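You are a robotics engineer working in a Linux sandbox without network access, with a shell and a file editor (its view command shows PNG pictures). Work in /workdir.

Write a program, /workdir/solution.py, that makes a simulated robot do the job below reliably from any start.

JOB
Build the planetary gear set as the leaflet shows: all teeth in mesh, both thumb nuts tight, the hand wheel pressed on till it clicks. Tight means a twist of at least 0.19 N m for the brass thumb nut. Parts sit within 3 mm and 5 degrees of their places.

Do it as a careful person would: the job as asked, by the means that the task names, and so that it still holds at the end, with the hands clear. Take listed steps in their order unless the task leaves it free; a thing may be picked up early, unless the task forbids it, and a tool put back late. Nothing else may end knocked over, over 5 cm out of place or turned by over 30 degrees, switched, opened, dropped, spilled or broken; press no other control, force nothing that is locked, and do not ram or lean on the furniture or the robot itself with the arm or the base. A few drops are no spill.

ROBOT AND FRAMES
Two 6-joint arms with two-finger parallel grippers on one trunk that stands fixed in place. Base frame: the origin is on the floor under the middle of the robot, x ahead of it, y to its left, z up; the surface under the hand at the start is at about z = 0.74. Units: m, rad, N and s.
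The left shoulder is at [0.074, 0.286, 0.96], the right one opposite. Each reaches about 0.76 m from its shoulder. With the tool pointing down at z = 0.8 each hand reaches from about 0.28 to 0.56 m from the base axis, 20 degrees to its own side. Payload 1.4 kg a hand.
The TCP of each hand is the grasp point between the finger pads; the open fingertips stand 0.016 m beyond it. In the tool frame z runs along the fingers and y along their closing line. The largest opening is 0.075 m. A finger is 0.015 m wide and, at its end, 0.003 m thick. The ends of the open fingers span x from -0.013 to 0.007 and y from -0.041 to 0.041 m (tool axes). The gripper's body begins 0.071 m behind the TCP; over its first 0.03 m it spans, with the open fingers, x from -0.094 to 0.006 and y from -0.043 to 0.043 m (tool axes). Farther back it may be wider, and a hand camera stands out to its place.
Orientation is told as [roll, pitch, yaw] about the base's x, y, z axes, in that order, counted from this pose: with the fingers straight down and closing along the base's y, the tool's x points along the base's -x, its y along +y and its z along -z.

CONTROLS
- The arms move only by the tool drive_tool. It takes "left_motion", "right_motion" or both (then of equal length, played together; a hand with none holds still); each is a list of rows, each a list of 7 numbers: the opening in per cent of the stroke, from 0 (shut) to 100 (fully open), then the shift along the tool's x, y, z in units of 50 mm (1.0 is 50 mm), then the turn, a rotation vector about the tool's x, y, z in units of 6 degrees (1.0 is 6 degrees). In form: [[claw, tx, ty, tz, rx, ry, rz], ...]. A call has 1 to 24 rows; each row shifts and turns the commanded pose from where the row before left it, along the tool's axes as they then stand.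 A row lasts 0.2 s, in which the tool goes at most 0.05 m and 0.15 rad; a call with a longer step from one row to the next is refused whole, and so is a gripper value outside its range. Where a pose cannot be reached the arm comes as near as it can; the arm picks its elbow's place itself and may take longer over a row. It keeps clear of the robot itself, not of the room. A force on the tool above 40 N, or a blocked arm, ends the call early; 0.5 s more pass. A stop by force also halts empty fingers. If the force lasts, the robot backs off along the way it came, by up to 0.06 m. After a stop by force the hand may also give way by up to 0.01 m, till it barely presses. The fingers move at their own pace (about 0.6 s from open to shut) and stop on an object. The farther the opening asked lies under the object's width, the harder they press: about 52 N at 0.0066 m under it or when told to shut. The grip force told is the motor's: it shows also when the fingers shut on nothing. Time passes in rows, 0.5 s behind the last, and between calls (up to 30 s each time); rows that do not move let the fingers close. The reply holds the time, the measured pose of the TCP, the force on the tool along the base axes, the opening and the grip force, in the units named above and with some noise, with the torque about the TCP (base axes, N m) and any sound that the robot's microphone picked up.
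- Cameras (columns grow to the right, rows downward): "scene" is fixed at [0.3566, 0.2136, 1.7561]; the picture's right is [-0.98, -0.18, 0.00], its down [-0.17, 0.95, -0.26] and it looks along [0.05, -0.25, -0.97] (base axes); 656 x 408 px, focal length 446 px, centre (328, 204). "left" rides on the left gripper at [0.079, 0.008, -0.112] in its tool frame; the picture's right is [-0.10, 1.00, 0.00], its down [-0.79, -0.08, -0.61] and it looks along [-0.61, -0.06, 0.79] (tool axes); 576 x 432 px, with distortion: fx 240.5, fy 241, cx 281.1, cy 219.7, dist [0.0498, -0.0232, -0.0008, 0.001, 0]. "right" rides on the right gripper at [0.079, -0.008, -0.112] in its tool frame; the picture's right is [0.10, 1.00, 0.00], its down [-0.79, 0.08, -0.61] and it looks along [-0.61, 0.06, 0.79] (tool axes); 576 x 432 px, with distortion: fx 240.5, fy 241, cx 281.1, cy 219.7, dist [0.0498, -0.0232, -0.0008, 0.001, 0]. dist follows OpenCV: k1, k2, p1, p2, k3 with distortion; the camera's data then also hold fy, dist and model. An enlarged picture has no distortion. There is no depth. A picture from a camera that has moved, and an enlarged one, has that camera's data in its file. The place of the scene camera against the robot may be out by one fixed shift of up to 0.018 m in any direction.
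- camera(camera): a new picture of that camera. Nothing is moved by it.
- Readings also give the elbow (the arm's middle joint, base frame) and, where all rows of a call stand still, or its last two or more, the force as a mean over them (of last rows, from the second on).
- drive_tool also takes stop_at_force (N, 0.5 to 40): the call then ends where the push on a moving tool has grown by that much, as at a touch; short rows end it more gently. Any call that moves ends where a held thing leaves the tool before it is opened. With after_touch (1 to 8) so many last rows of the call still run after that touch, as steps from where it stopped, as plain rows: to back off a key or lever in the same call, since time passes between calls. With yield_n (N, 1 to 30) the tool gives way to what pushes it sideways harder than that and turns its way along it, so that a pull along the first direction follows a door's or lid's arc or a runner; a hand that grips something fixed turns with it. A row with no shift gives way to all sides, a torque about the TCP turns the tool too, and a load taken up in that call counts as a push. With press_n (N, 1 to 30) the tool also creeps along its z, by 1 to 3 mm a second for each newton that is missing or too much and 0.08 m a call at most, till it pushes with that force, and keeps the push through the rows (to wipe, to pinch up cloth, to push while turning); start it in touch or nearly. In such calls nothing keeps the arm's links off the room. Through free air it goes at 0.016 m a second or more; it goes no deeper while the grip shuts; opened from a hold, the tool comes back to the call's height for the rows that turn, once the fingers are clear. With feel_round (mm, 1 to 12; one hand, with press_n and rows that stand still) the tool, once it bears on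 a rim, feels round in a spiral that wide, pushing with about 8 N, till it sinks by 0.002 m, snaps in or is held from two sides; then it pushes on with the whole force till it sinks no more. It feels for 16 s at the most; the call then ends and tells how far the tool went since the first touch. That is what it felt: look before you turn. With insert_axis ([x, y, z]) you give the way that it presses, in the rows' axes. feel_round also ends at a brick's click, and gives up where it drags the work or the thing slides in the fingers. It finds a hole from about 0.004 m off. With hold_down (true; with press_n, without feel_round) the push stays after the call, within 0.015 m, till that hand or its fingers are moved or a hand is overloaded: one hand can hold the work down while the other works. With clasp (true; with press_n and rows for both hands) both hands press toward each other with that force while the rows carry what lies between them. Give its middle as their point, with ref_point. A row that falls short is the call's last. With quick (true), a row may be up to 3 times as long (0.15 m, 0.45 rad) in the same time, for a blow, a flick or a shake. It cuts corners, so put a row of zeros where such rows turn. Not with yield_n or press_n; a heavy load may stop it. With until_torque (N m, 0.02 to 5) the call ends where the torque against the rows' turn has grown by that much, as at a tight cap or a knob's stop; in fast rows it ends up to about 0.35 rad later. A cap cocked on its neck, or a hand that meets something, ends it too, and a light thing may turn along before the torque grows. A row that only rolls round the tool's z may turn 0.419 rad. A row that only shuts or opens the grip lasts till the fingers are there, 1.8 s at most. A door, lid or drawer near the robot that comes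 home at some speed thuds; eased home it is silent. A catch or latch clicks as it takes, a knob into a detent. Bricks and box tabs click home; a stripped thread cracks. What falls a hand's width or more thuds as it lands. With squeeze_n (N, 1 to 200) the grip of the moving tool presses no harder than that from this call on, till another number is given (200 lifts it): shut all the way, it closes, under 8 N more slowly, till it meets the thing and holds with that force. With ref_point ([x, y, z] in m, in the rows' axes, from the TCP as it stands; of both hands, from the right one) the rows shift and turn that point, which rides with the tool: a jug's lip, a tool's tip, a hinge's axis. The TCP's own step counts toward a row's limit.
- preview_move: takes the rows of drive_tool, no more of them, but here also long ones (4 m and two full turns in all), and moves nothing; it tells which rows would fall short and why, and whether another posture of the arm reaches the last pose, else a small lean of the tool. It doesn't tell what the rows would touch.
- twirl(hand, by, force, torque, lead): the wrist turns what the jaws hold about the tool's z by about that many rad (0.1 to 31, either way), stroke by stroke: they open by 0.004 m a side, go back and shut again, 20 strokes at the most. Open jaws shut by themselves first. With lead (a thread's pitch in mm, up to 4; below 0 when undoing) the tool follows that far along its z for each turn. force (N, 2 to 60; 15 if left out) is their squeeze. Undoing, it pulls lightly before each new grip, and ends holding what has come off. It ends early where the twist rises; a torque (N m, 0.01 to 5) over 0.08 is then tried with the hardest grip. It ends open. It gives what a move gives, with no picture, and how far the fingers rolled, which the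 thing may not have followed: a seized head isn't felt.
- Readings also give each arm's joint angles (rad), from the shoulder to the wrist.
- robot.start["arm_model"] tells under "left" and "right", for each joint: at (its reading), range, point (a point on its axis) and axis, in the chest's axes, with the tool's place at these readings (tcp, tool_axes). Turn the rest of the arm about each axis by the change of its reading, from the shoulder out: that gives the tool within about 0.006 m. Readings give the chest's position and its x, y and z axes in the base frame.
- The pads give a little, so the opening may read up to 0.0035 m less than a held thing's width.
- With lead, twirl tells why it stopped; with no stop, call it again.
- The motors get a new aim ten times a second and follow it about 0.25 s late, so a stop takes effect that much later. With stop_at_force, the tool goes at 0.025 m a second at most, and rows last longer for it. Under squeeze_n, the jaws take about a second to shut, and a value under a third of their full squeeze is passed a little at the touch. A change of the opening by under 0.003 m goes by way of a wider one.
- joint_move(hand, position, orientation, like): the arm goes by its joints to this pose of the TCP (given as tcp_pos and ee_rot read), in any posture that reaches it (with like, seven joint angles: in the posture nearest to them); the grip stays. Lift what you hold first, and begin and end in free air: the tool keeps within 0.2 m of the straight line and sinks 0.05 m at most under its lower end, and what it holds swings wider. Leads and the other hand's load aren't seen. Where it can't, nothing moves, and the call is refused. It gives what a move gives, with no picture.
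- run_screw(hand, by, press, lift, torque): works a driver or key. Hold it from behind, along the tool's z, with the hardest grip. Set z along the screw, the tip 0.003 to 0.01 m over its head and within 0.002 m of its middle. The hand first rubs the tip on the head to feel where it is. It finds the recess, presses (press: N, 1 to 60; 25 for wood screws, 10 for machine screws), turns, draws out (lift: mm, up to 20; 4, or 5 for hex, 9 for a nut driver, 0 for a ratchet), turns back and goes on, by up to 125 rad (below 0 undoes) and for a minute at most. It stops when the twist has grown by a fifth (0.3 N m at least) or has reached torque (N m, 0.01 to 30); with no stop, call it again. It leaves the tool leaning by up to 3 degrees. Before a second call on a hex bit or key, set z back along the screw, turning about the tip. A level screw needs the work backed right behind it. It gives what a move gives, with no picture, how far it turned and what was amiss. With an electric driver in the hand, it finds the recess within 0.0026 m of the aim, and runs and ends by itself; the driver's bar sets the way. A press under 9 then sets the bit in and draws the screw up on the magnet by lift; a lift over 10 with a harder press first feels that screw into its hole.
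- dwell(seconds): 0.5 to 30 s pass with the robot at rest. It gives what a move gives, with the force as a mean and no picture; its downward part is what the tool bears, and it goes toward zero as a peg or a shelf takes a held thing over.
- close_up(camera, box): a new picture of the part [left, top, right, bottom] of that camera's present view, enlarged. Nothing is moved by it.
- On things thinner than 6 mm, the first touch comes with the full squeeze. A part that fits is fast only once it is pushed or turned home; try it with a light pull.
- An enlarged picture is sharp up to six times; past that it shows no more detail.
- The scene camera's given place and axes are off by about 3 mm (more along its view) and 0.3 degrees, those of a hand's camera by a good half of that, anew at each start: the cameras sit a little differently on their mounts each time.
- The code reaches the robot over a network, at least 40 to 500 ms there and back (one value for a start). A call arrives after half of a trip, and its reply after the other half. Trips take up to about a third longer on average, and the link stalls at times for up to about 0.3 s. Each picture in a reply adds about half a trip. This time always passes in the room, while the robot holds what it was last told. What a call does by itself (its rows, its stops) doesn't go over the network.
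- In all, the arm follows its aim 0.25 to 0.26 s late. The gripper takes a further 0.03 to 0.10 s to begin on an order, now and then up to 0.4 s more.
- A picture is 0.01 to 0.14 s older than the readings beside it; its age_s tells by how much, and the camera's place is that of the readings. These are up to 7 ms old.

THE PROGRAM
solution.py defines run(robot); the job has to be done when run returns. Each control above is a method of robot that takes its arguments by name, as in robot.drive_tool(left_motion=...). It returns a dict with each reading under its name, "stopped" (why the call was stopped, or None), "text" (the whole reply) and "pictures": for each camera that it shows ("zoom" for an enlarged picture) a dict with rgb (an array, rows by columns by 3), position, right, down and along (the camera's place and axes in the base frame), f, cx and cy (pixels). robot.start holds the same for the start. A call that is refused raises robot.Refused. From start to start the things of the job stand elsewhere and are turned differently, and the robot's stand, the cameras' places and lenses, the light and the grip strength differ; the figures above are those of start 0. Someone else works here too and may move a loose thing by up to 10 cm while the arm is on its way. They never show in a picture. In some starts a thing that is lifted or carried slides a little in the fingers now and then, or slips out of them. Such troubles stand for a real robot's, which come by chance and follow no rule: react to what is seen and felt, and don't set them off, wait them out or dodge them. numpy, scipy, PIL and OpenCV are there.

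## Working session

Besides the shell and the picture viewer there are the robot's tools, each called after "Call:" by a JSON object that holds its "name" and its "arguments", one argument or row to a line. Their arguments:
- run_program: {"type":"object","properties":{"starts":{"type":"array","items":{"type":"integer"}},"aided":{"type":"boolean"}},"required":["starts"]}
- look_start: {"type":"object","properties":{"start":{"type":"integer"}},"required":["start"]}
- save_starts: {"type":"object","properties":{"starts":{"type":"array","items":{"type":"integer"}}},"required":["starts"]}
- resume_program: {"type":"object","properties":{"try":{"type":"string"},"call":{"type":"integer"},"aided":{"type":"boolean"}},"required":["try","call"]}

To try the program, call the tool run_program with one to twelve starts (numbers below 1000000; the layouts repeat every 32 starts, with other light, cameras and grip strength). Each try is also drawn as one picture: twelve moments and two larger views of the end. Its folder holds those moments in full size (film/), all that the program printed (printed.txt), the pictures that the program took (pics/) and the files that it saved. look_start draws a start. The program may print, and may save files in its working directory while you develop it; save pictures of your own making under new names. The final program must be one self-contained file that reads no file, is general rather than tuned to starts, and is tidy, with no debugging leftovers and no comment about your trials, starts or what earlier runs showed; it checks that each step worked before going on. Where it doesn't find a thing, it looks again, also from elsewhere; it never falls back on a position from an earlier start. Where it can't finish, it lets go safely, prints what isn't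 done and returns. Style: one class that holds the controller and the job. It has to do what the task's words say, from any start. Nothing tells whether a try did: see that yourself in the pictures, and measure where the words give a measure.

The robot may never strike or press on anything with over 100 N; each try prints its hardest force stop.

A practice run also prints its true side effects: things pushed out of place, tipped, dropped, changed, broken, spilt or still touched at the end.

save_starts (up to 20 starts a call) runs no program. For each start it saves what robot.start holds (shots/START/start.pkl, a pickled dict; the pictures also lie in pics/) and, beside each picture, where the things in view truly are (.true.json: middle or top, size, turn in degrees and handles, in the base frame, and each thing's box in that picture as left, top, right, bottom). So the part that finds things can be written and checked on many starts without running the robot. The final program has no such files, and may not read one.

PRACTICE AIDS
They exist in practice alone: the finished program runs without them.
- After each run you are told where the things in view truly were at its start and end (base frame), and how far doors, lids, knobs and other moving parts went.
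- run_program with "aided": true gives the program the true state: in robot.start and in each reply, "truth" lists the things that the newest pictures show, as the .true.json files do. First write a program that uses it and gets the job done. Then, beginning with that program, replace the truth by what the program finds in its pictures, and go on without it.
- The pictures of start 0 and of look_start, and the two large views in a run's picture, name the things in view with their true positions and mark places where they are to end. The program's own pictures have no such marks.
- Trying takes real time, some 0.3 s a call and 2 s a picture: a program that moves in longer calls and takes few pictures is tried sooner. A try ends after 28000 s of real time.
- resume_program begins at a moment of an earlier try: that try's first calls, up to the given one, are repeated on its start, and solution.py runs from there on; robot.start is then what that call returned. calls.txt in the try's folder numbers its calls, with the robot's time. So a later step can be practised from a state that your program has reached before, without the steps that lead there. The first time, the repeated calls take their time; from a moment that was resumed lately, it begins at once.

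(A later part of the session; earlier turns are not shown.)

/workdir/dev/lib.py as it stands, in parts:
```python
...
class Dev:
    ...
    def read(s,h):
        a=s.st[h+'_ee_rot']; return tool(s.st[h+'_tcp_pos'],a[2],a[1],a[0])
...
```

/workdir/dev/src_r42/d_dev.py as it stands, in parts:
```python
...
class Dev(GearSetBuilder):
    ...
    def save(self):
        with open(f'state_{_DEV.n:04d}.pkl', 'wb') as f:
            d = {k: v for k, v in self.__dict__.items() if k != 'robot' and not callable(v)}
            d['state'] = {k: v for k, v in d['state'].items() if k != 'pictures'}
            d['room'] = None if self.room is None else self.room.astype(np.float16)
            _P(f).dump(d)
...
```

View /tmp/m.png

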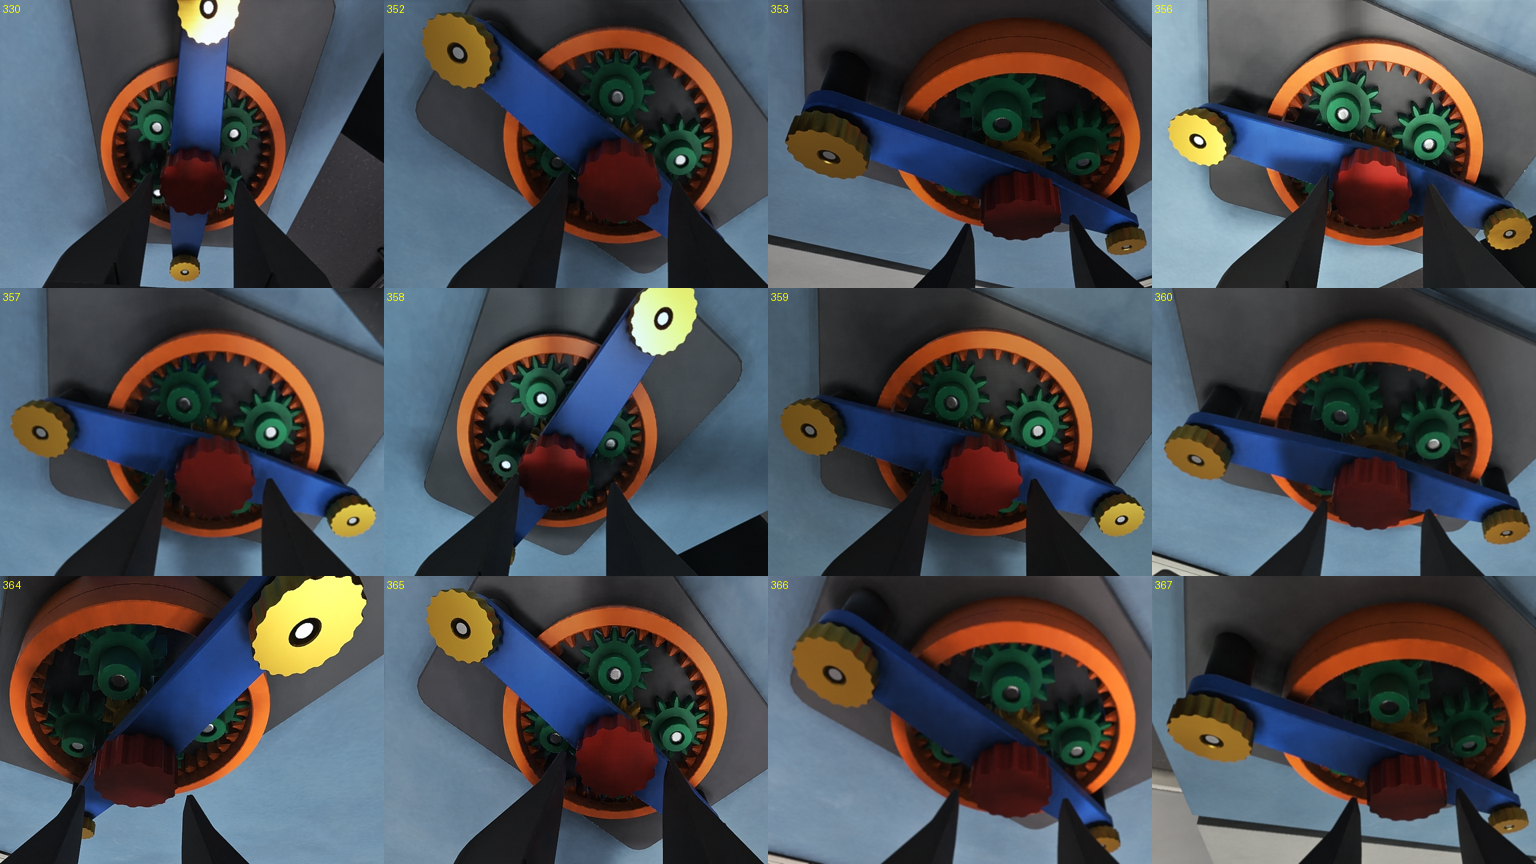

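Call:
{"name": "run_program", "arguments": {
  "starts": [368,370,371,372,373,374,375,376,377,378,379,380]
}}

```text
start 368: the program ran to its end; ended at 1815 s after 873 calls; force stops 0; side effects: none; picture: runs/043_start368/film.png
truly, at the start (base frame, m): gear plate middle [0.451, -0.025, 0.77], turned -90.0 degrees; sun gear middle [0.597, 0.146, 0.764], turned 138.0 degrees; planet gear middle [0.268, -0.242, 0.752], turned 137.0 degrees; planet gear middle [0.522, -0.234, 0.752], turned -118.0 degrees; planet gear middle [0.579, -0.141, 0.752], turned 40.0 degrees; planet gear middle [0.619, -0.033, 0.752], turned 89.0 degrees; ring gear middle [0.39, 0.295, 0.751], turned -112.0 degrees; spacer sleeve middle [0.383, 0.145, 0.754], turned 50.0 degrees; spacer sleeve middle [0.441, 0.114, 0.754], turned -124.0 degrees; gear bridge middle [0.326, 0.053, 0.744], turned -95.0 degrees; brass thumb nut middle [0.407, -0.265, 0.747], turned 96.0 degrees; brass thumb nut middle [0.656, -0.232, 0.747], turned 92.0 degrees; hand wheel middle [0.614, -0.294, 0.748], turned -110.0 degrees
truly, at the end (base frame, m): gear plate middle [0.376, -0.018, 0.77], turned -88.0 degrees; sun gear middle [0.376, -0.018, 0.776], turned 92.0 degrees; planet gear middle [0.402, -0.042, 0.764], turned 136.0 degrees; planet gear middle [0.35, 0.007, 0.764], turned -12.0 degrees; planet gear middle [0.4, 0.009, 0.764], turned 76.0 degrees; planet gear middle [0.352, -0.044, 0.764], turned 137.0 degrees; ring gear middle [0.376, -0.018, 0.763], turned 172.0 degrees; spacer sleeve middle [0.379, -0.104, 0.766], turned 142.0 degrees; spacer sleeve middle [0.373, 0.068, 0.766], turned -152.0 degrees; gear bridge middle [0.376, -0.018, 0.784], turned -88.0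 degrees; brass thumb nut middle [0.379, -0.104, 0.795], turned 96.0 degrees; brass thumb nut middle [0.373, 0.068, 0.795], turned 97.0 degrees; hand wheel middle [0.376, -0.018, 0.798], turned -66.0 degrees
A thumb nut is tight: the wrist reads 0.34 N m.
A thumb nut is tight: the wrist reads 0.35 N m.
The gear set is built.

start 370: the program ran to its end; ended at 1526 s after 948 calls; force stops 0; side effects: none; picture: runs/043_start370/film.png
truly, at the start (base frame, m): gear plate middle [0.683, -0.061, 0.77], turned 89.0 degrees; sun gear middle [0.414, 0.271, 0.764], turned -47.0 degrees; planet gear middle [0.608, -0.318, 0.752], turned 51.0 degrees; planet gear middle [0.522, -0.281, 0.752], turned -73.0 degrees; planet gear middle [0.492, -0.35, 0.752], turned -98.0 degrees; planet gear middle [0.368, -0.24, 0.752], turned -5.0 degrees; ring gear middle [0.584, 0.229, 0.751], turned 47.0 degrees; spacer sleeve middle [0.373, 0.175, 0.754], turned 22.0 degrees; spacer sleeve middle [0.547, 0.054, 0.754], turned -161.0 degrees; gear bridge middle [0.412, 0.016, 0.744], turned 107.0 degrees; brass thumb nut middle [0.681, -0.301, 0.747], turned -79.0 degrees; brass thumb nut middle [0.44, -0.139, 0.747], turned -57.0 degrees; hand wheel middle [0.521, -0.167, 0.748], turned -131.0 degrees
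truly, at the end (base frame, m): gear plate middle [0.435, 0.002, 0.77], turned 85.0 degrees; sun gear middle [0.436, 0.002, 0.776], turned -156.0 degrees; planet gear middle [0.463, 0.025, 0.764], turned 101.0 degrees; planet gear middle [0.412, 0.03, 0.764], turned -49.0 degrees; planet gear middle [0.458, -0.025, 0.764], turned -140.0 degrees; planet gear middle [0.408, -0.021, 0.764], turned 40.0 degrees; ring gear middle [0.435, 0.002, 0.763], turned 25.0 degrees; spacer sleeve middle [0.443, 0.088, 0.766], turned 164.0 degrees; gear bridge middle [0.436, 0.002, 0.784], turned 85.0 degrees; brass thumb nut middle [0.443, 0.088, 0.795], turned -66.0 degrees; brass thumb nut middle [0.428, -0.083, 0.795], turned -90.0 degrees; hand wheel middle [0.436, 0.002, 0.798], turned -99.0 degrees
A thumb nut is tight: the wrist reads 0.37 N m.
A thumb nut is tight: the wrist reads 0.40 N m.
The gear set is built.

start 371: the program ran to its end; ended at 1894 s after 921 calls; force stops 0; side effects: none; picture: runs/043_start371/film.png
truly, at the start (base frame, m): gear plate middle [0.48, -0.025, 0.77], turned -90.0 degrees; sun gear middle [0.303, 0.183, 0.764], turned 91.0 degrees; planet gear middle [0.528, -0.228, 0.752], turned -22.0 degrees; planet gear middle [0.645, -0.138, 0.752], turned -175.0 degrees; planet gear middle [0.614, -0.071, 0.752], turned 166.0 degrees; planet gear middle [0.531, -0.302, 0.752], turned 116.0 degrees; ring gear middle [0.528, 0.344, 0.751], turned -96.0 degrees; spacer sleeve middle [0.357, 0.188, 0.754], turned 99.0 degrees; spacer sleeve middle [0.588, 0.082, 0.754], turned 156.0 degrees; gear bridge middle [0.309, 0.026, 0.744], turned 135.0 degrees; brass thumb nut middle [0.281, -0.156, 0.747], turned 90.0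 degrees; brass thumb nut middle [0.604, 0.01, 0.747], turned 170.0 degrees; hand wheel middle [0.314, -0.334, 0.748], turned 75.0 degrees
truly, at the end (base frame, m): gear plate middle [0.388, -0.002, 0.77], turned -50.0 degrees; sun gear middle [0.388, -0.002, 0.776], turned 69.0 degrees; planet gear middle [0.385, -0.038, 0.764], turned 25.0 degrees; planet gear middle [0.423, -0.006, 0.764], turned -95.0 degrees; planet gear middle [0.391, 0.034, 0.764], turned -157.0 degrees; planet gear middle [0.352, 0.001, 0.764], turned -124.0 degrees; ring gear middle [0.388, -0.003, 0.763], turned -130.0 degrees; spacer sleeve middle [0.442, -0.069, 0.766], turned 136.0 degrees; gear bridge middle [0.388, -0.002, 0.784], turned 129.0 degrees; brass thumb nut middle [0.443, -0.068, 0.795], turned 55.0 degrees; brass thumb nut middle [0.333, 0.064, 0.795], turned 116.0 degrees; hand wheel middle [0.388, -0.002, 0.798], turned 152.0 degrees
A step has failed: the plate is not where it was.
A thumb nut is tight: the wrist reads 0.33 N m.
A thumb nut is tight: the wrist reads 0.34 N m.
A step has failed: the right hand has lost its hold.
The gear set is built.

start 372: the program ran to its end; ended at 1877 s after 949 calls; force stops 0; side effects: none; picture: runs/043_start372/film.png
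truly, at the start (base frame, m): gear plate middle [0.533, 0.072, 0.77], turned -73.0 degrees; sun gear middle [0.412, 0.35, 0.764], turned 151.0 degrees; planet gear middle [0.395, -0.132, 0.752], turned -46.0 degrees; planet gear middle [0.568, -0.223, 0.752], turned -100.0 degrees; planet gear middle [0.333, 0.13, 0.752], turned -10.0 degrees; planet gear middle [0.459, -0.203, 0.752], turned -68.0 degrees; ring gear middle [0.575, 0.351, 0.751], turned 131.0 degrees; spacer sleeve middle [0.451, 0.262, 0.754], turned -103.0 degrees; spacer sleeve middle [0.513, 0.219, 0.754], turned 103.0 degrees; gear bridge middle [0.397, 0.017, 0.744], turned -91.0 degrees; brass thumb nut middle [0.708, -0.033, 0.747], turned -129.0 degrees; brass thumb nut middle [0.618, -0.081, 0.747], turned 70.0 degrees; hand wheel middle [0.674, -0.167, 0.748], turned 112.0 degrees
truly, at the end (base frame, m): gear plate middle [0.397, 0.029, 0.77], turned -71.0 degrees; planet gear middle [0.429, 0.014, 0.764], turned -86.0 degrees; planet gear middle [0.412, 0.062, 0.764], turned 122.0 degrees; planet gear middle [0.381, -0.003, 0.764], turned -29.0 degrees; planet gear middle [0.365, 0.045, 0.764], turned 0.0 degrees; ring gear middle [0.397, 0.03, 0.763], turned 129.0 degrees; spacer sleeve middle [0.369, 0.11, 0.766], turned -159.0 degrees; spacer sleeve middle [0.426, -0.052, 0.766], turned 77.0 degrees; gear bridge middle [0.397, 0.029, 0.784], turned -71.0 degrees; brass thumb nut middle [0.425, -0.052, 0.795], turned -143.0 degrees; brass thumb nut middle [0.369, 0.111, 0.795], turned 78.0 degrees; hand wheel middle [0.397, 0.029, 0.798], turned -151.0 degrees
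A thumb nut is tight: the wrist reads 0.30 N m.
A thumb nut is tight: the wrist reads 0.34 N m.
The gear set is built.

start 373: the program ran to its end; ended at 1634 s after 866 calls; force stops 0; side effects: none; picture: runs/043_start373/film.png
truly, at the start (base frame, m): gear plate middle [0.48, -0.025, 0.77], turned -90.0 degrees; sun gear middle [0.273, 0.131, 0.764], turned -154.0 degrees; planet gear middle [0.332, 0.01, 0.752], turned -136.0 degrees; planet gear middle [0.429, -0.203, 0.752], turned 154.0 degrees; planet gear middle [0.518, -0.212, 0.752], turned -58.0 degrees; planet gear middle [0.599, -0.189, 0.752], turned 163.0 degrees; ring gear middle [0.5, 0.181, 0.751], turned -4.0 degrees; spacer sleeve middle [0.307, 0.077, 0.754], turned -66.0 degrees; spacer sleeve middle [0.373, 0.238, 0.754], turned 5.0 degrees; gear bridge middle [0.257, -0.084, 0.744], turned -91.0 degrees; brass thumb nut middle [0.345, -0.32, 0.747], turned -17.0 degrees; brass thumb nut middle [0.368, -0.244, 0.747], turned -7.0 degrees; hand wheel middle [0.612, 0.078, 0.748], turned 93.0 degrees
truly, at the end (base frame, m): gear plate middle [0.431, -0.019, 0.77], turned -87.0 degrees; sun gear middle [0.431, -0.019, 0.776], turned 122.0 degrees; planet gear middle [0.405, 0.005, 0.764], turned -133.0 degrees; planet gear middle [0.407, -0.045, 0.764], turned -161.0 degrees; planet gear middle [0.458, -0.043, 0.764], turned -41.0 degrees; planet gear middle [0.455, 0.008, 0.764], turned -162.0 degrees; ring gear middle [0.431, -0.019, 0.763], turned -57.0 degrees; spacer sleeve middle [0.427, 0.067, 0.766], turned -78.0 degrees; spacer sleeve middle [0.435, -0.105, 0.766], turned -23.0 degrees; gear bridge middle [0.431, -0.019, 0.784], turned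 -87.0 degrees; brass thumb nut middle [0.427, 0.067, 0.795], turned -101.0 degrees; brass thumb nut middle [0.435, -0.105, 0.795], turned -22.0 degrees; hand wheel middle [0.431, -0.019, 0.798], turned 141.0 degrees
A thumb nut is tight: the wrist reads 0.33 N m.
A thumb nut is tight: the wrist reads 0.34 N m.
The gear set is built.

start 374: the program ran to its end; ended at 1776 s after 945 calls; force stops 0; side effects: none; picture: runs/043_start374/film.png
truly, at the start (base frame, m): gear plate middle [0.475, -0.017, 0.77], turned -90.0 degrees; sun gear middle [0.337, 0.111, 0.764], turned 80.0 degrees; planet gear middle [0.429, 0.144, 0.752], turned -2.0 degrees; planet gear middle [0.31, -0.25, 0.752], turned 2.0 degrees; planet gear middle [0.455, -0.228, 0.752], turned 162.0 degrees; planet gear middle [0.611, -0.11, 0.752], turned 116.0 degrees; ring gear middle [0.395, 0.336, 0.751], turned 57.0 degrees; spacer sleeve middle [0.528, 0.144, 0.754], turned -86.0 degrees; spacer sleeve middle [0.598, 0.137, 0.754], turned -172.0 degrees; gear bridge middle [0.307, -0.029, 0.744], turned 50.0 degrees; brass thumb nut middle [0.641, -0.265, 0.747], turned -87.0 degrees; brass thumb nut middle [0.352, -0.166, 0.747], turned -34.0 degrees; hand wheel middle [0.522, -0.22, 0.748], turned 11.0 degrees
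truly, at the end (base frame, m): gear plate middle [0.399, -0.009, 0.77], turned -69.0 degrees; planet gear middle [0.413, 0.024, 0.764], turned 5.0 degrees; planet gear middle [0.366, 0.006, 0.764], turned 36.0 degrees; planet gear middle [0.384, -0.042, 0.764], turned -144.0 degrees; planet gear middle [0.431, -0.024, 0.764], turned -174.0 degrees; ring gear middle [0.399, -0.009, 0.763], turned 1.0 degrees; spacer sleeve middle [0.368, 0.071, 0.766], turned 160.0 degrees; spacer sleeve middle [0.429, -0.089, 0.766], turned 164.0 degrees; gear bridge middle [0.399, -0.009, 0.784], turned 111.0 degrees; brass thumb nut middle [0.368, 0.072, 0.795], turned -65.0 degrees; brass thumb nut middle [0.429, -0.089, 0.795], turned -62.0 degrees; hand wheel middle [0.399, -0.009, 0.798], turned 82.0 degrees
A step has failed: the bridge is not where it was.
A step has failed: the right hand has lost its hold.
A thumb nut is tight: the wrist reads 0.31 N m.
A thumb nut is tight: the wrist reads 0.31 N m.
The gear set is built.

start 375: the program ran to its end; ended at 1701 s after 978 calls; force stops 0; side effects: none; picture: runs/043_start375/film.png
truly, at the start (base frame, m): gear plate middle [0.49, 0.097, 0.77], turned -104.0 degrees; sun gear middle [0.215, 0.304, 0.764], turned -11.0 degrees; planet gear middle [0.24, -0.202, 0.752], turned 91.0 degrees; planet gear middle [0.568, -0.142, 0.752], turned 9.0 degrees; planet gear middle [0.317, -0.166, 0.752], turned -23.0 degrees; planet gear middle [0.437, -0.197, 0.752], turned -174.0 degrees; ring gear middle [0.334, 0.325, 0.751], turned 6.0 degrees; spacer sleeve middle [0.321, -0.111, 0.754], turned 141.0 degrees; spacer sleeve middle [0.209, 0.164, 0.754], turned -95.0 degrees; gear bridge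 middle [0.281, 0.092, 0.744], turned -96.0 degrees; brass thumb nut middle [0.403, -0.122, 0.747], turned -58.0 degrees; brass thumb nut middle [0.34, 0.003, 0.747], turned 11.0 degrees; hand wheel middle [0.464, -0.126, 0.748], turned -75.0 degrees
truly, at the end (base frame, m): gear plate middle [0.36, 0.015, 0.77], turned -131.0 degrees; sun gear middle [0.36, 0.015, 0.776], turned -71.0 degrees; planet gear middle [0.358, 0.051, 0.764], turned 126.0 degrees; planet gear middle [0.396, 0.018, 0.764], turned 4.0 degrees; planet gear middle [0.324, 0.013, 0.764], turned -55.0 degrees; planet gear middle [0.363, -0.02, 0.764], turned 154.0 degrees; ring gear middle [0.36, 0.015, 0.763], turned -111.0 degrees; spacer sleeve middle [0.304, -0.049, 0.766], turned 130.0 degrees; gear bridge middle [0.36, 0.015, 0.784], turned -131.0 degrees; brass thumb nut middle [0.304, -0.05, 0.795], turned -101.0 degrees; brass thumb nut middle [0.416, 0.081, 0.795], turned 16.0 degrees; hand wheel middle [0.36, 0.015, 0.798], turned -57.0 degrees; red fuse middle [0.497, 0.774, 0.756], turned -90.0 degrees
A step has failed: the thumb nut is not where it was.
A step has failed: the spacer sleeve does not sit in its place.
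A step has failed: the spacer sleeve cannot be gripped as it has fallen.
A step has failed: the spacer sleeve is not where it fell.
A step has failed: the spacer sleeve is not where it fell.
A thumb nut is tight: the wrist reads 0.31 N m.
A thumb nut is tight: the wrist reads 0.32 N m.
The gear set is built.

start 376: the program ran to its end; ended at 1568 s after 913 calls; force stops 0; side effects: none; picture: runs/043_start376/film.png
truly, at the start (base frame, m): gear plate middle [0.461, 0.109, 0.77], turned -88.0 degrees; sun gear middle [0.259, 0.191, 0.764], turned 28.0 degrees; planet gear middle [0.564, -0.104, 0.752], turned -120.0 degrees; planet gear middle [0.587, -0.193, 0.752], turned -85.0 degrees; planet gear middle [0.425, -0.124, 0.752], turned -44.0 degrees; planet gear middle [0.354, -0.1, 0.752], turned -80.0 degrees; ring gear middle [0.44, 0.318, 0.751], turned 108.0 degrees; spacer sleeve middle [0.507, 0.491, 0.754], turned -51.0 degrees; spacer sleeve middle [0.27, 0.281, 0.754], turned 111.0 degrees; gear bridge middle [0.32, 0.063, 0.744], turned -90.0 degrees; brass thumb nut middle [0.601, 0.026, 0.747], turned -125.0 degrees; brass thumb nut middle [0.288, -0.184, 0.747], turned 172.0 degrees; hand wheel middle [0.626, 0.113, 0.748], turned -167.0 degrees
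truly, at the end (base frame, m): gear plate middle [0.335, 0.048, 0.77], turned -82.0 degrees; sun gear middle [0.335, 0.049, 0.776], turned 37.0 degrees; planet gear middle [0.364, 0.027, 0.764], turned -95.0 degrees; planet gear middle [0.356, 0.077, 0.764], turned -34.0 degrees; planet gear middle [0.306, 0.07, 0.764], turned -36.0 degrees; planet gear middle [0.313, 0.02, 0.764], turned -66.0 degrees; ring gear middle [0.335, 0.049, 0.763], turned 39.0 degrees; gear bridge middle [0.335, 0.048, 0.784], turned -82.0 degrees; brass thumb nut middle [0.323, 0.134, 0.795], turned -175.0 degrees; brass thumb nut middle [0.347, -0.037, 0.795], turned 132.0 degrees; hand wheel middle [0.335, 0.049, 0.798], turned 172.0 degrees
A thumb nut is tight: the wrist reads 0.33 N m.
A thumb nut is tight: the wrist reads 0.30 N m.
A step has failed: the hand wheel needs another grip.
The gear set is built.

start 377: the program ran to its end; ended at 1412 s after 860 calls; force stops 0; side effects: none; picture: runs/043_start377/film.png
truly, at the start (base frame, m): gear plate middle [0.497, 0.006, 0.77], turned 104.0 degrees; sun gear middle [0.574, 0.169, 0.764], turned 118.0 degrees; planet gear middle [0.351, -0.217, 0.752], turned 65.0 degrees; planet gear middle [0.254, -0.114, 0.752], turned -67.0 degrees; planet gear middle [0.427, -0.201, 0.752], turned 115.0 degrees; planet gear middle [0.614, -0.217, 0.752], turned -62.0 degrees; ring gear middle [0.41, 0.35, 0.751], turned -51.0 degrees; spacer sleeve middle [0.289, 0.229, 0.754], turned 172.0 degrees; spacer sleeve middle [0.393, 0.204, 0.754], turned -62.0 degrees; gear bridge middle [0.289, 0.04, 0.744], turned 69.0 degrees; brass thumb nut middle [0.251, -0.248, 0.747], turned 99.0 degrees; brass thumb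 nut middle [0.602, -0.146, 0.747], turned 109.0 degrees; hand wheel middle [0.519, -0.151, 0.748], turned 5.0 degrees
truly, at the end (base frame, m): gear plate middle [0.386, -0.009, 0.77], turned 109.0 degrees; sun gear middle [0.386, -0.009, 0.776], turned 111.0 degrees; planet gear middle [0.353, 0.006, 0.764], turned 91.0 degrees; planet gear middle [0.418, -0.025, 0.764], turned -147.0 degrees; planet gear middle [0.37, -0.042, 0.764], turned 152.0 degrees; planet gear middle [0.401, 0.023, 0.764], turned -27.0 degrees; ring gear middle [0.385, -0.009, 0.763], turned -121.0 degrees; spacer sleeve middle [0.414, -0.091, 0.766], turned -88.0 degrees; gear bridge middle [0.385, -0.01, 0.784], turned 109.0 degrees; brass thumb nut middle [0.414, -0.091, 0.795], turned 37.0 degrees; brass thumb nut middle [0.358, 0.072, 0.795], turned 116.0 degrees; hand wheel middle [0.386, -0.009, 0.798], turned 106.0 degrees
A thumb nut is tight: the wrist reads 0.30 N m.
A thumb nut is tight: the wrist reads 0.33 N m.
The gear set is built.

start 378: the program ran to its end; ended at 1496 s after 915 calls; force stops 0; side effects: none; picture: runs/043_start378/film.png
truly, at the start (base frame, m): gear plate middle [0.556, -0.054, 0.77], turned -102.0 degrees; sun gear middle [0.392, 0.188, 0.764], turned -91.0 degrees; planet gear middle [0.402, -0.262, 0.752], turned -20.0 degrees; planet gear middle [0.71, -0.32, 0.752], turned -140.0 degrees; planet gear middle [0.581, -0.263, 0.752], turned 3.0 degrees; planet gear middle [0.458, -0.342, 0.752], turned -141.0 degrees; ring gear middle [0.539, 0.179, 0.751], turned -172.0 degrees; spacer sleeve middle [0.411, 0.116, 0.754], turned -2.0 degrees; spacer sleeve middle [0.423, 0.296, 0.754], turned -73.0 degrees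; gear bridge middle [0.334, -0.005, 0.744], turned -90.0 degrees; brass thumb nut middle [0.428, 0.045, 0.747], turned 22.0 degrees; brass thumb nut middle [0.64, -0.289, 0.747], turned 110.0 degrees; hand wheel middle [0.358, -0.336, 0.748], turned 62.0 degrees
truly, at the end (base frame, m): gear plate middle [0.389, -0.025, 0.77], turned -104.0 degrees; planet gear middle [0.407, -0.056, 0.764], turned 6.0 degrees; planet gear middle [0.358, -0.044, 0.764], turned -84.0 degrees; planet gear middle [0.419, -0.006, 0.764], turned -117.0 degrees; planet gear middle [0.37, 0.005, 0.764], turned -86.0 degrees; ring gear middle [0.389, -0.025, 0.763], turned 148.0 degrees; spacer sleeve middle [0.368, -0.109, 0.766], turned -120.0 degrees; gear bridge middle [0.388, -0.025, 0.784], turned -104.0 degrees; brass thumb nut middle [0.409, 0.058, 0.795], turned -35.0 degrees; brass thumb nut middle [0.368, -0.109, 0.795], turned 103.0 degrees; hand wheel middle [0.389, -0.025, 0.798], turned 125.0 degrees
A thumb nut is tight: the wrist reads 0.32 N m.
A thumb nut is tight: the wrist reads 0.31 N m.
The gear set is built.

start 379: the program ran to its end; ended at 1699 s after 974 calls; force stops 0; side effects: none; picture: runs/043_start379/film.png
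truly, at the start (base frame, m): gear plate middle [0.58, -0.088, 0.77], turned 93.0 degrees; sun gear middle [0.464, 0.319, 0.764], turned -42.0 degrees; planet gear middle [0.356, -0.277, 0.752], turned -41.0 degrees; planet gear middle [0.28, -0.337, 0.752], turned 4.0 degrees; planet gear middle [0.341, -0.171, 0.752], turned -36.0 degrees; planet gear middle [0.555, -0.257, 0.752], turned 121.0 degrees; ring gear middle [0.501, 0.157, 0.751], turned 23.0 degrees; spacer sleeve middle [0.454, -0.026, 0.754], turned 130.0 degrees; spacer sleeve middle [0.285, 0.136, 0.754], turned 0.0 degrees; gear bridge middle [0.338, -0.02, 0.744], turned -114.0 degrees; brass thumb nut middle [0.459, -0.094, 0.747], turned 139.0 degrees; brass thumb nut middle [0.291, -0.252, 0.747], turned -76.0 degrees; hand wheel middle [0.464, -0.319, 0.748], turned 84.0 degrees
truly, at the end (base frame, m): gear plate middle [0.387, -0.005, 0.77], turned 92.0 degrees; sun gear middle [0.387, -0.005, 0.776], turned -118.0 degrees; planet gear middle [0.413, -0.03, 0.764], turned -13.0 degrees; planet gear middle [0.362, -0.032, 0.764], turned 77.0 degrees; planet gear middle [0.36, 0.019, 0.764], turned -11.0 degrees; planet gear middle [0.411, 0.021, 0.764], turned 167.0 degrees; ring gear middle [0.386, -0.006, 0.763], turned -18.0 degrees; spacer sleeve middle [0.39, -0.091, 0.766], turned -138.0 degrees; spacer sleeve middle [0.384, 0.081, 0.766], turned -28.0 degrees; gear bridge middle [0.387, -0.006, 0.784], turned -88.0 degrees; brass thumb nut middle [0.39, -0.091, 0.795], turned 118.0 degrees; brass thumb nut middle [0.384, 0.081, 0.795], turned -160.0 degrees; hand wheel middle [0.387, -0.005, 0.798], turned 140.0 degrees
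A thumb nut is tight: the wrist reads 0.31 N m.
A thumb nut is tight: the wrist reads 0.33 N m.
The gear set is built.

start 380: the program ran to its end; ended at 1759 s after 968 calls; force stops 0; side effects: none; picture: runs/043_start380/film.png
truly, at the start (base frame, m): gear plate middle [0.632, -0.019, 0.77], turned -19.0 degrees; sun gear middle [0.446, 0.137, 0.764], turned -46.0 degrees; planet gear middle [0.439, -0.384, 0.752], turned -41.0 degrees; planet gear middle [0.386, -0.165, 0.752], turned -136.0 degrees; planet gear middle [0.735, -0.287, 0.752], turned -109.0 degrees; planet gear middle [0.625, -0.303, 0.752], turned -128.0 degrees; ring gear middle [0.54, 0.287, 0.751], turned -30.0 degrees; spacer sleeve middle [0.506, 0.151, 0.754], turned 133.0 degrees; spacer sleeve middle [0.383, 0.128, 0.754], turned 114.0 degrees; gear bridge middle [0.385, -0.019, 0.744], turned -59.0 degrees; brass thumb nut middle [0.374, -0.255, 0.747], turned -31.0 degrees; brass thumb nut middle [0.524, -0.359, 0.747], turned 84.0 degrees; hand wheel middle [0.62, -0.227, 0.748], turned 80.0 degrees
truly, at the end (base frame, m): gear plate middle [0.46, -0.156, 0.77], turned -16.0 degrees; planet gear middle [0.491, -0.138, 0.764], turned -1.0 degrees; planet gear middle [0.442, -0.124, 0.764], turned -122.0 degrees; planet gear middle [0.428, -0.173, 0.764], turned -60.0 degrees; planet gear middle [0.477, -0.187, 0.764], turned -120.0 degrees; ring gear middle [0.46, -0.156, 0.763], turned -46.0 degrees; spacer sleeve middle [0.542, -0.18, 0.766], turned -67.0 degrees; gear bridge middle [0.46, -0.156, 0.784], turned -16.0 degrees; brass thumb nut middle [0.377, -0.132, 0.795], turned -28.0 degrees; brass thumb nut middle [0.542, -0.179,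 0.795], turned -143.0 degrees; hand wheel middle [0.46, -0.156, 0.798], turned 83.0 degrees
A step has failed: the planet gear is not where it was.
A thumb nut is tight: the wrist reads 0.31 N m.
A thumb nut is tight: the wrist reads 0.32 N m.
The gear set is built.
```

```bash
cd /workdir && python3 - <<'E'
import glob,os,json
from PIL import Image, ImageDraw
def pics(s): return sorted(glob.glob(f'runs/043_start{s}/pics/*_zoom.png'),key=lambda f:int(os.path.basename(f).split('_')[0]))
fs=pics(375); print(len(fs))
def mont(fs,out,W=192,H=144,cols=9):
    im=Image.new('RGB',(cols*W,((len(fs)+cols-1)//cols)*H))
    for i,f in enumerate(fs):
        p=Image.open(f).convert('RGB').resize((W,H)); ImageDraw.Draw(p).text((3,3),os.path.basename(f)[:-9],fill=(255,255,0))
        im.paste(p,((i%cols)*W,(i//cols)*H))
    im.save(out)
mont(fs[-165:-66],'/tmp/m.png')
S=[368,370,371,372,373,374,375,376,377,378,379,380]
W,H=384,288
im=Image.new('RGB',(4*W,3*H))
for i,s in enumerate(S):
    p=Image.open(pics(s)[-4]).convert('RGB').resize((W,H)); ImageDraw.Draw(p).text((3,3),str(s),fill=(255,255,0))
    im.paste(p,((i%4)*W,(i//4)*H))
im.save('/tmp/e.png')
E
```

```text
288
```

View /tmp/m.png

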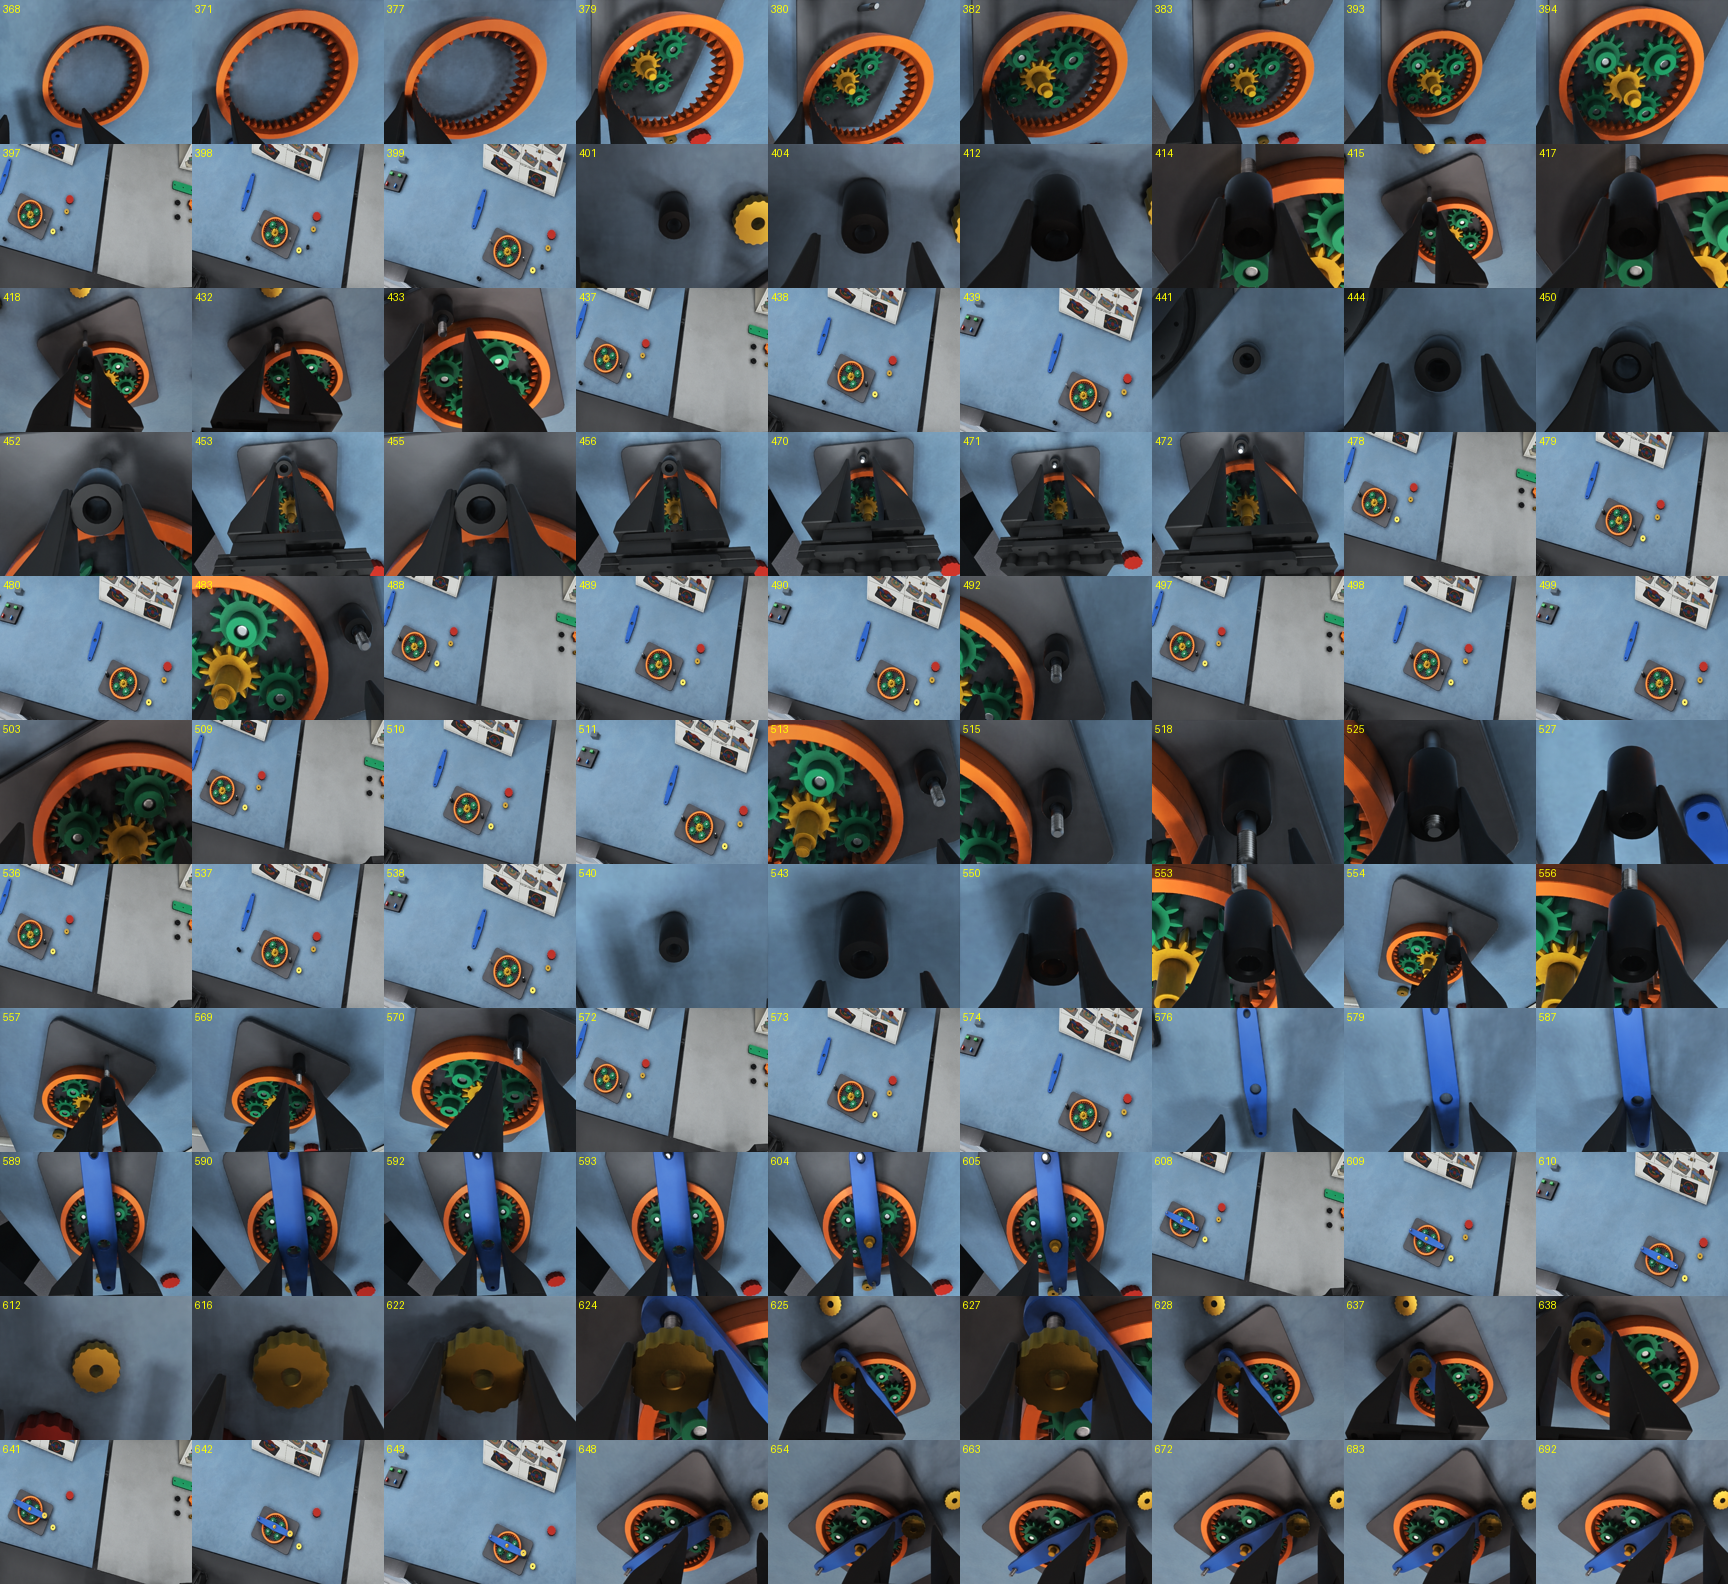

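View /tmp/e.png

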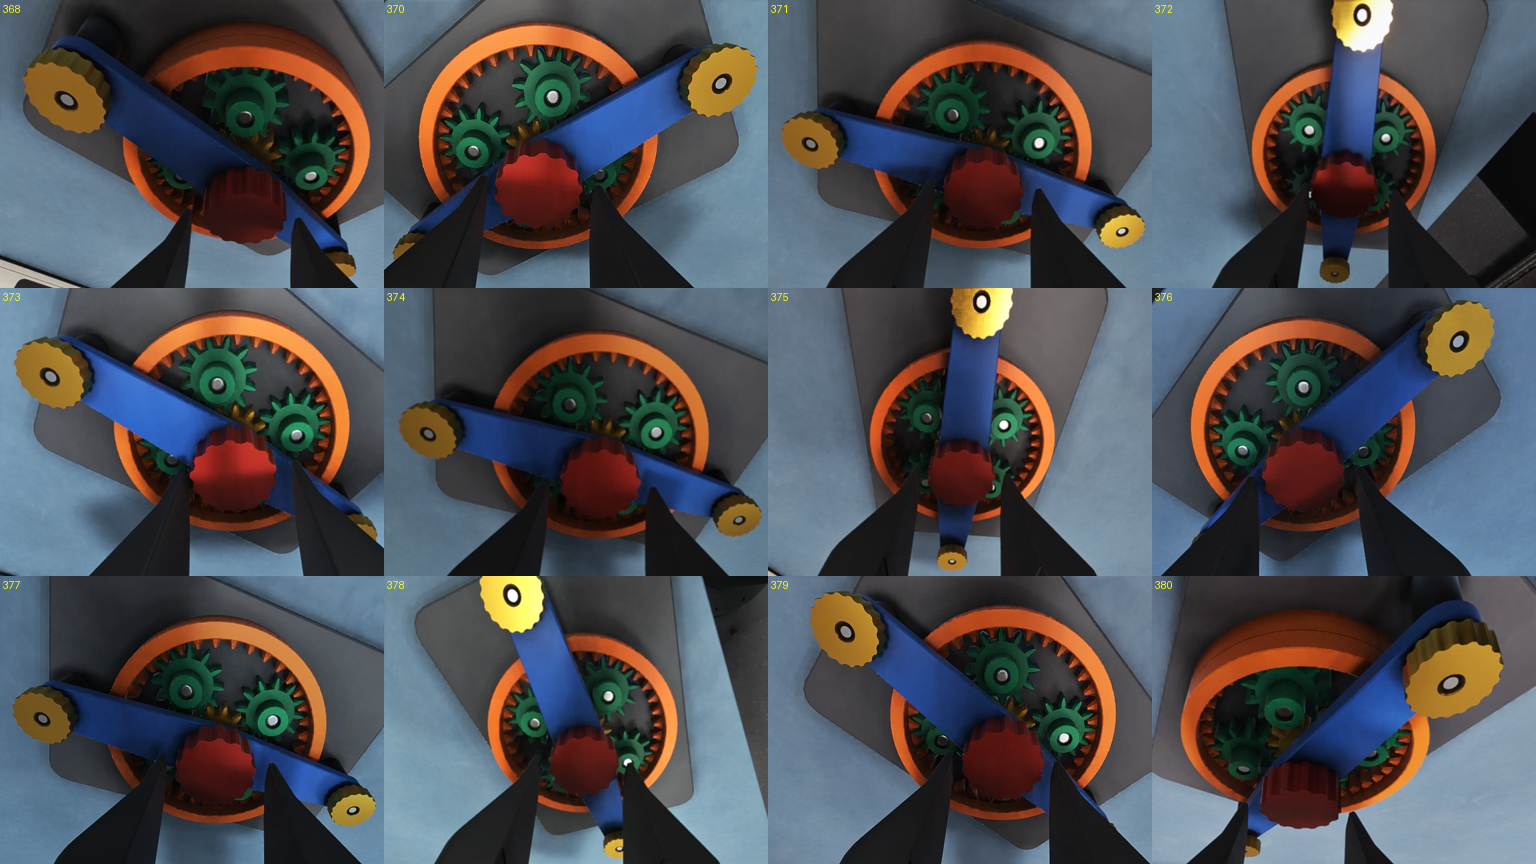

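```bash
cd /workdir && md5sum solution.py src/final.py && wc -l solution.py && python3 -c "import ast;t=ast.parse(open('solution.py').read());print([ (type(n).__name__, getattr(n,'name',None)) for n in t.body if isinstance(n,(ast.ClassDef,ast.FunctionDef))])"; grep -nE "open\(|pickle|truth|imwrite|\.save\(" solution.py | head
```

```text
9ef97e7a7b934c62344f3dd06db2ea79  solution.py
9ef97e7a7b934c62344f3dd06db2ea79  src/final.py
1868 solution.py
[('FunctionDef', 'rot'), ('FunctionDef', 'rotvec'), ('FunctionDef', 'pose'), ('FunctionDef', 'twist'), ('FunctionDef', 'spin'), ('FunctionDef', 'inv'), ('FunctionDef', 'apply'), ('FunctionDef', 'raised'), ('FunctionDef', 'heading'), ('FunctionDef', 'lean'), ('FunctionDef', 'level'), ('FunctionDef', 'wrap'), ('FunctionDef', 'gap'), ('FunctionDef', 'turn_between'), ('FunctionDef', 'camera_pose'), ('FunctionDef', 'tool_pose'), ('FunctionDef', 'forward'), ('FunctionDef', 'inverse'), ('FunctionDef', 'joint_errors'), ('FunctionDef', 'true_pose'), ('FunctionDef', 'joints_for'), ('FunctionDef', 'command_for'), ('FunctionDef', 'reaches'), ('FunctionDef', 'radius'), ('FunctionDef', 'to_cylinder'), ('FunctionDef', 'from_cylinder'), ('FunctionDef', 'finger_points'), ('FunctionDef', 'body_points'), ('FunctionDef', 'polar'), ('FunctionDef', 'toothed'), ('FunctionDef', 'fluted'), ('FunctionDef', 'rounded'), ('FunctionDef', 'prism'), ('FunctionDef', 'loops'), ('FunctionDef', 'corners'), ('FunctionDef', 'inside'), ('FunctionDef', 'blocked'), ('FunctionDef', 'contour'), ('FunctionDef', 'kind'), ('FunctionDef', 'plate_with'), ('FunctionDef', 'resting'), ('FunctionDef', 'outlook'), ('FunctionDef', 'turns'), ('FunctionDef', 'overhangs'), ('FunctionDef', 'opening_for'), ('FunctionDef', 'grasp'), ('FunctionDef', 'pixel'), ('FunctionDef', 'sample'), ('FunctionDef',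 'make_view'), ('FunctionDef', 'colour_cast'), ('FunctionDef', 'darkness'), ('FunctionDef', 'colour_mask'), ('FunctionDef', 'silhouette'), ('FunctionDef', 'search'), ('FunctionDef', 'measure'), ('FunctionDef', 'fit'), ('FunctionDef', 'merit'), ('FunctionDef', 'find'), ('FunctionDef', 'credibility'), ('FunctionDef', 'find_fallen'), ('FunctionDef', 'cell'), ('FunctionDef', 'lookup'), ('FunctionDef', 'disc'), ('FunctionDef', 'draw'), ('FunctionDef', 'footprints'), ('FunctionDef', 'heights'), ('FunctionDef', 'distances'), ('FunctionDef', 'clearance'), ('FunctionDef', 'overhead'), ('FunctionDef', 'spot'), ('FunctionDef', 'newcomers'), ('ClassDef', 'GearSetBuilder'), ('FunctionDef', 'run')]
```

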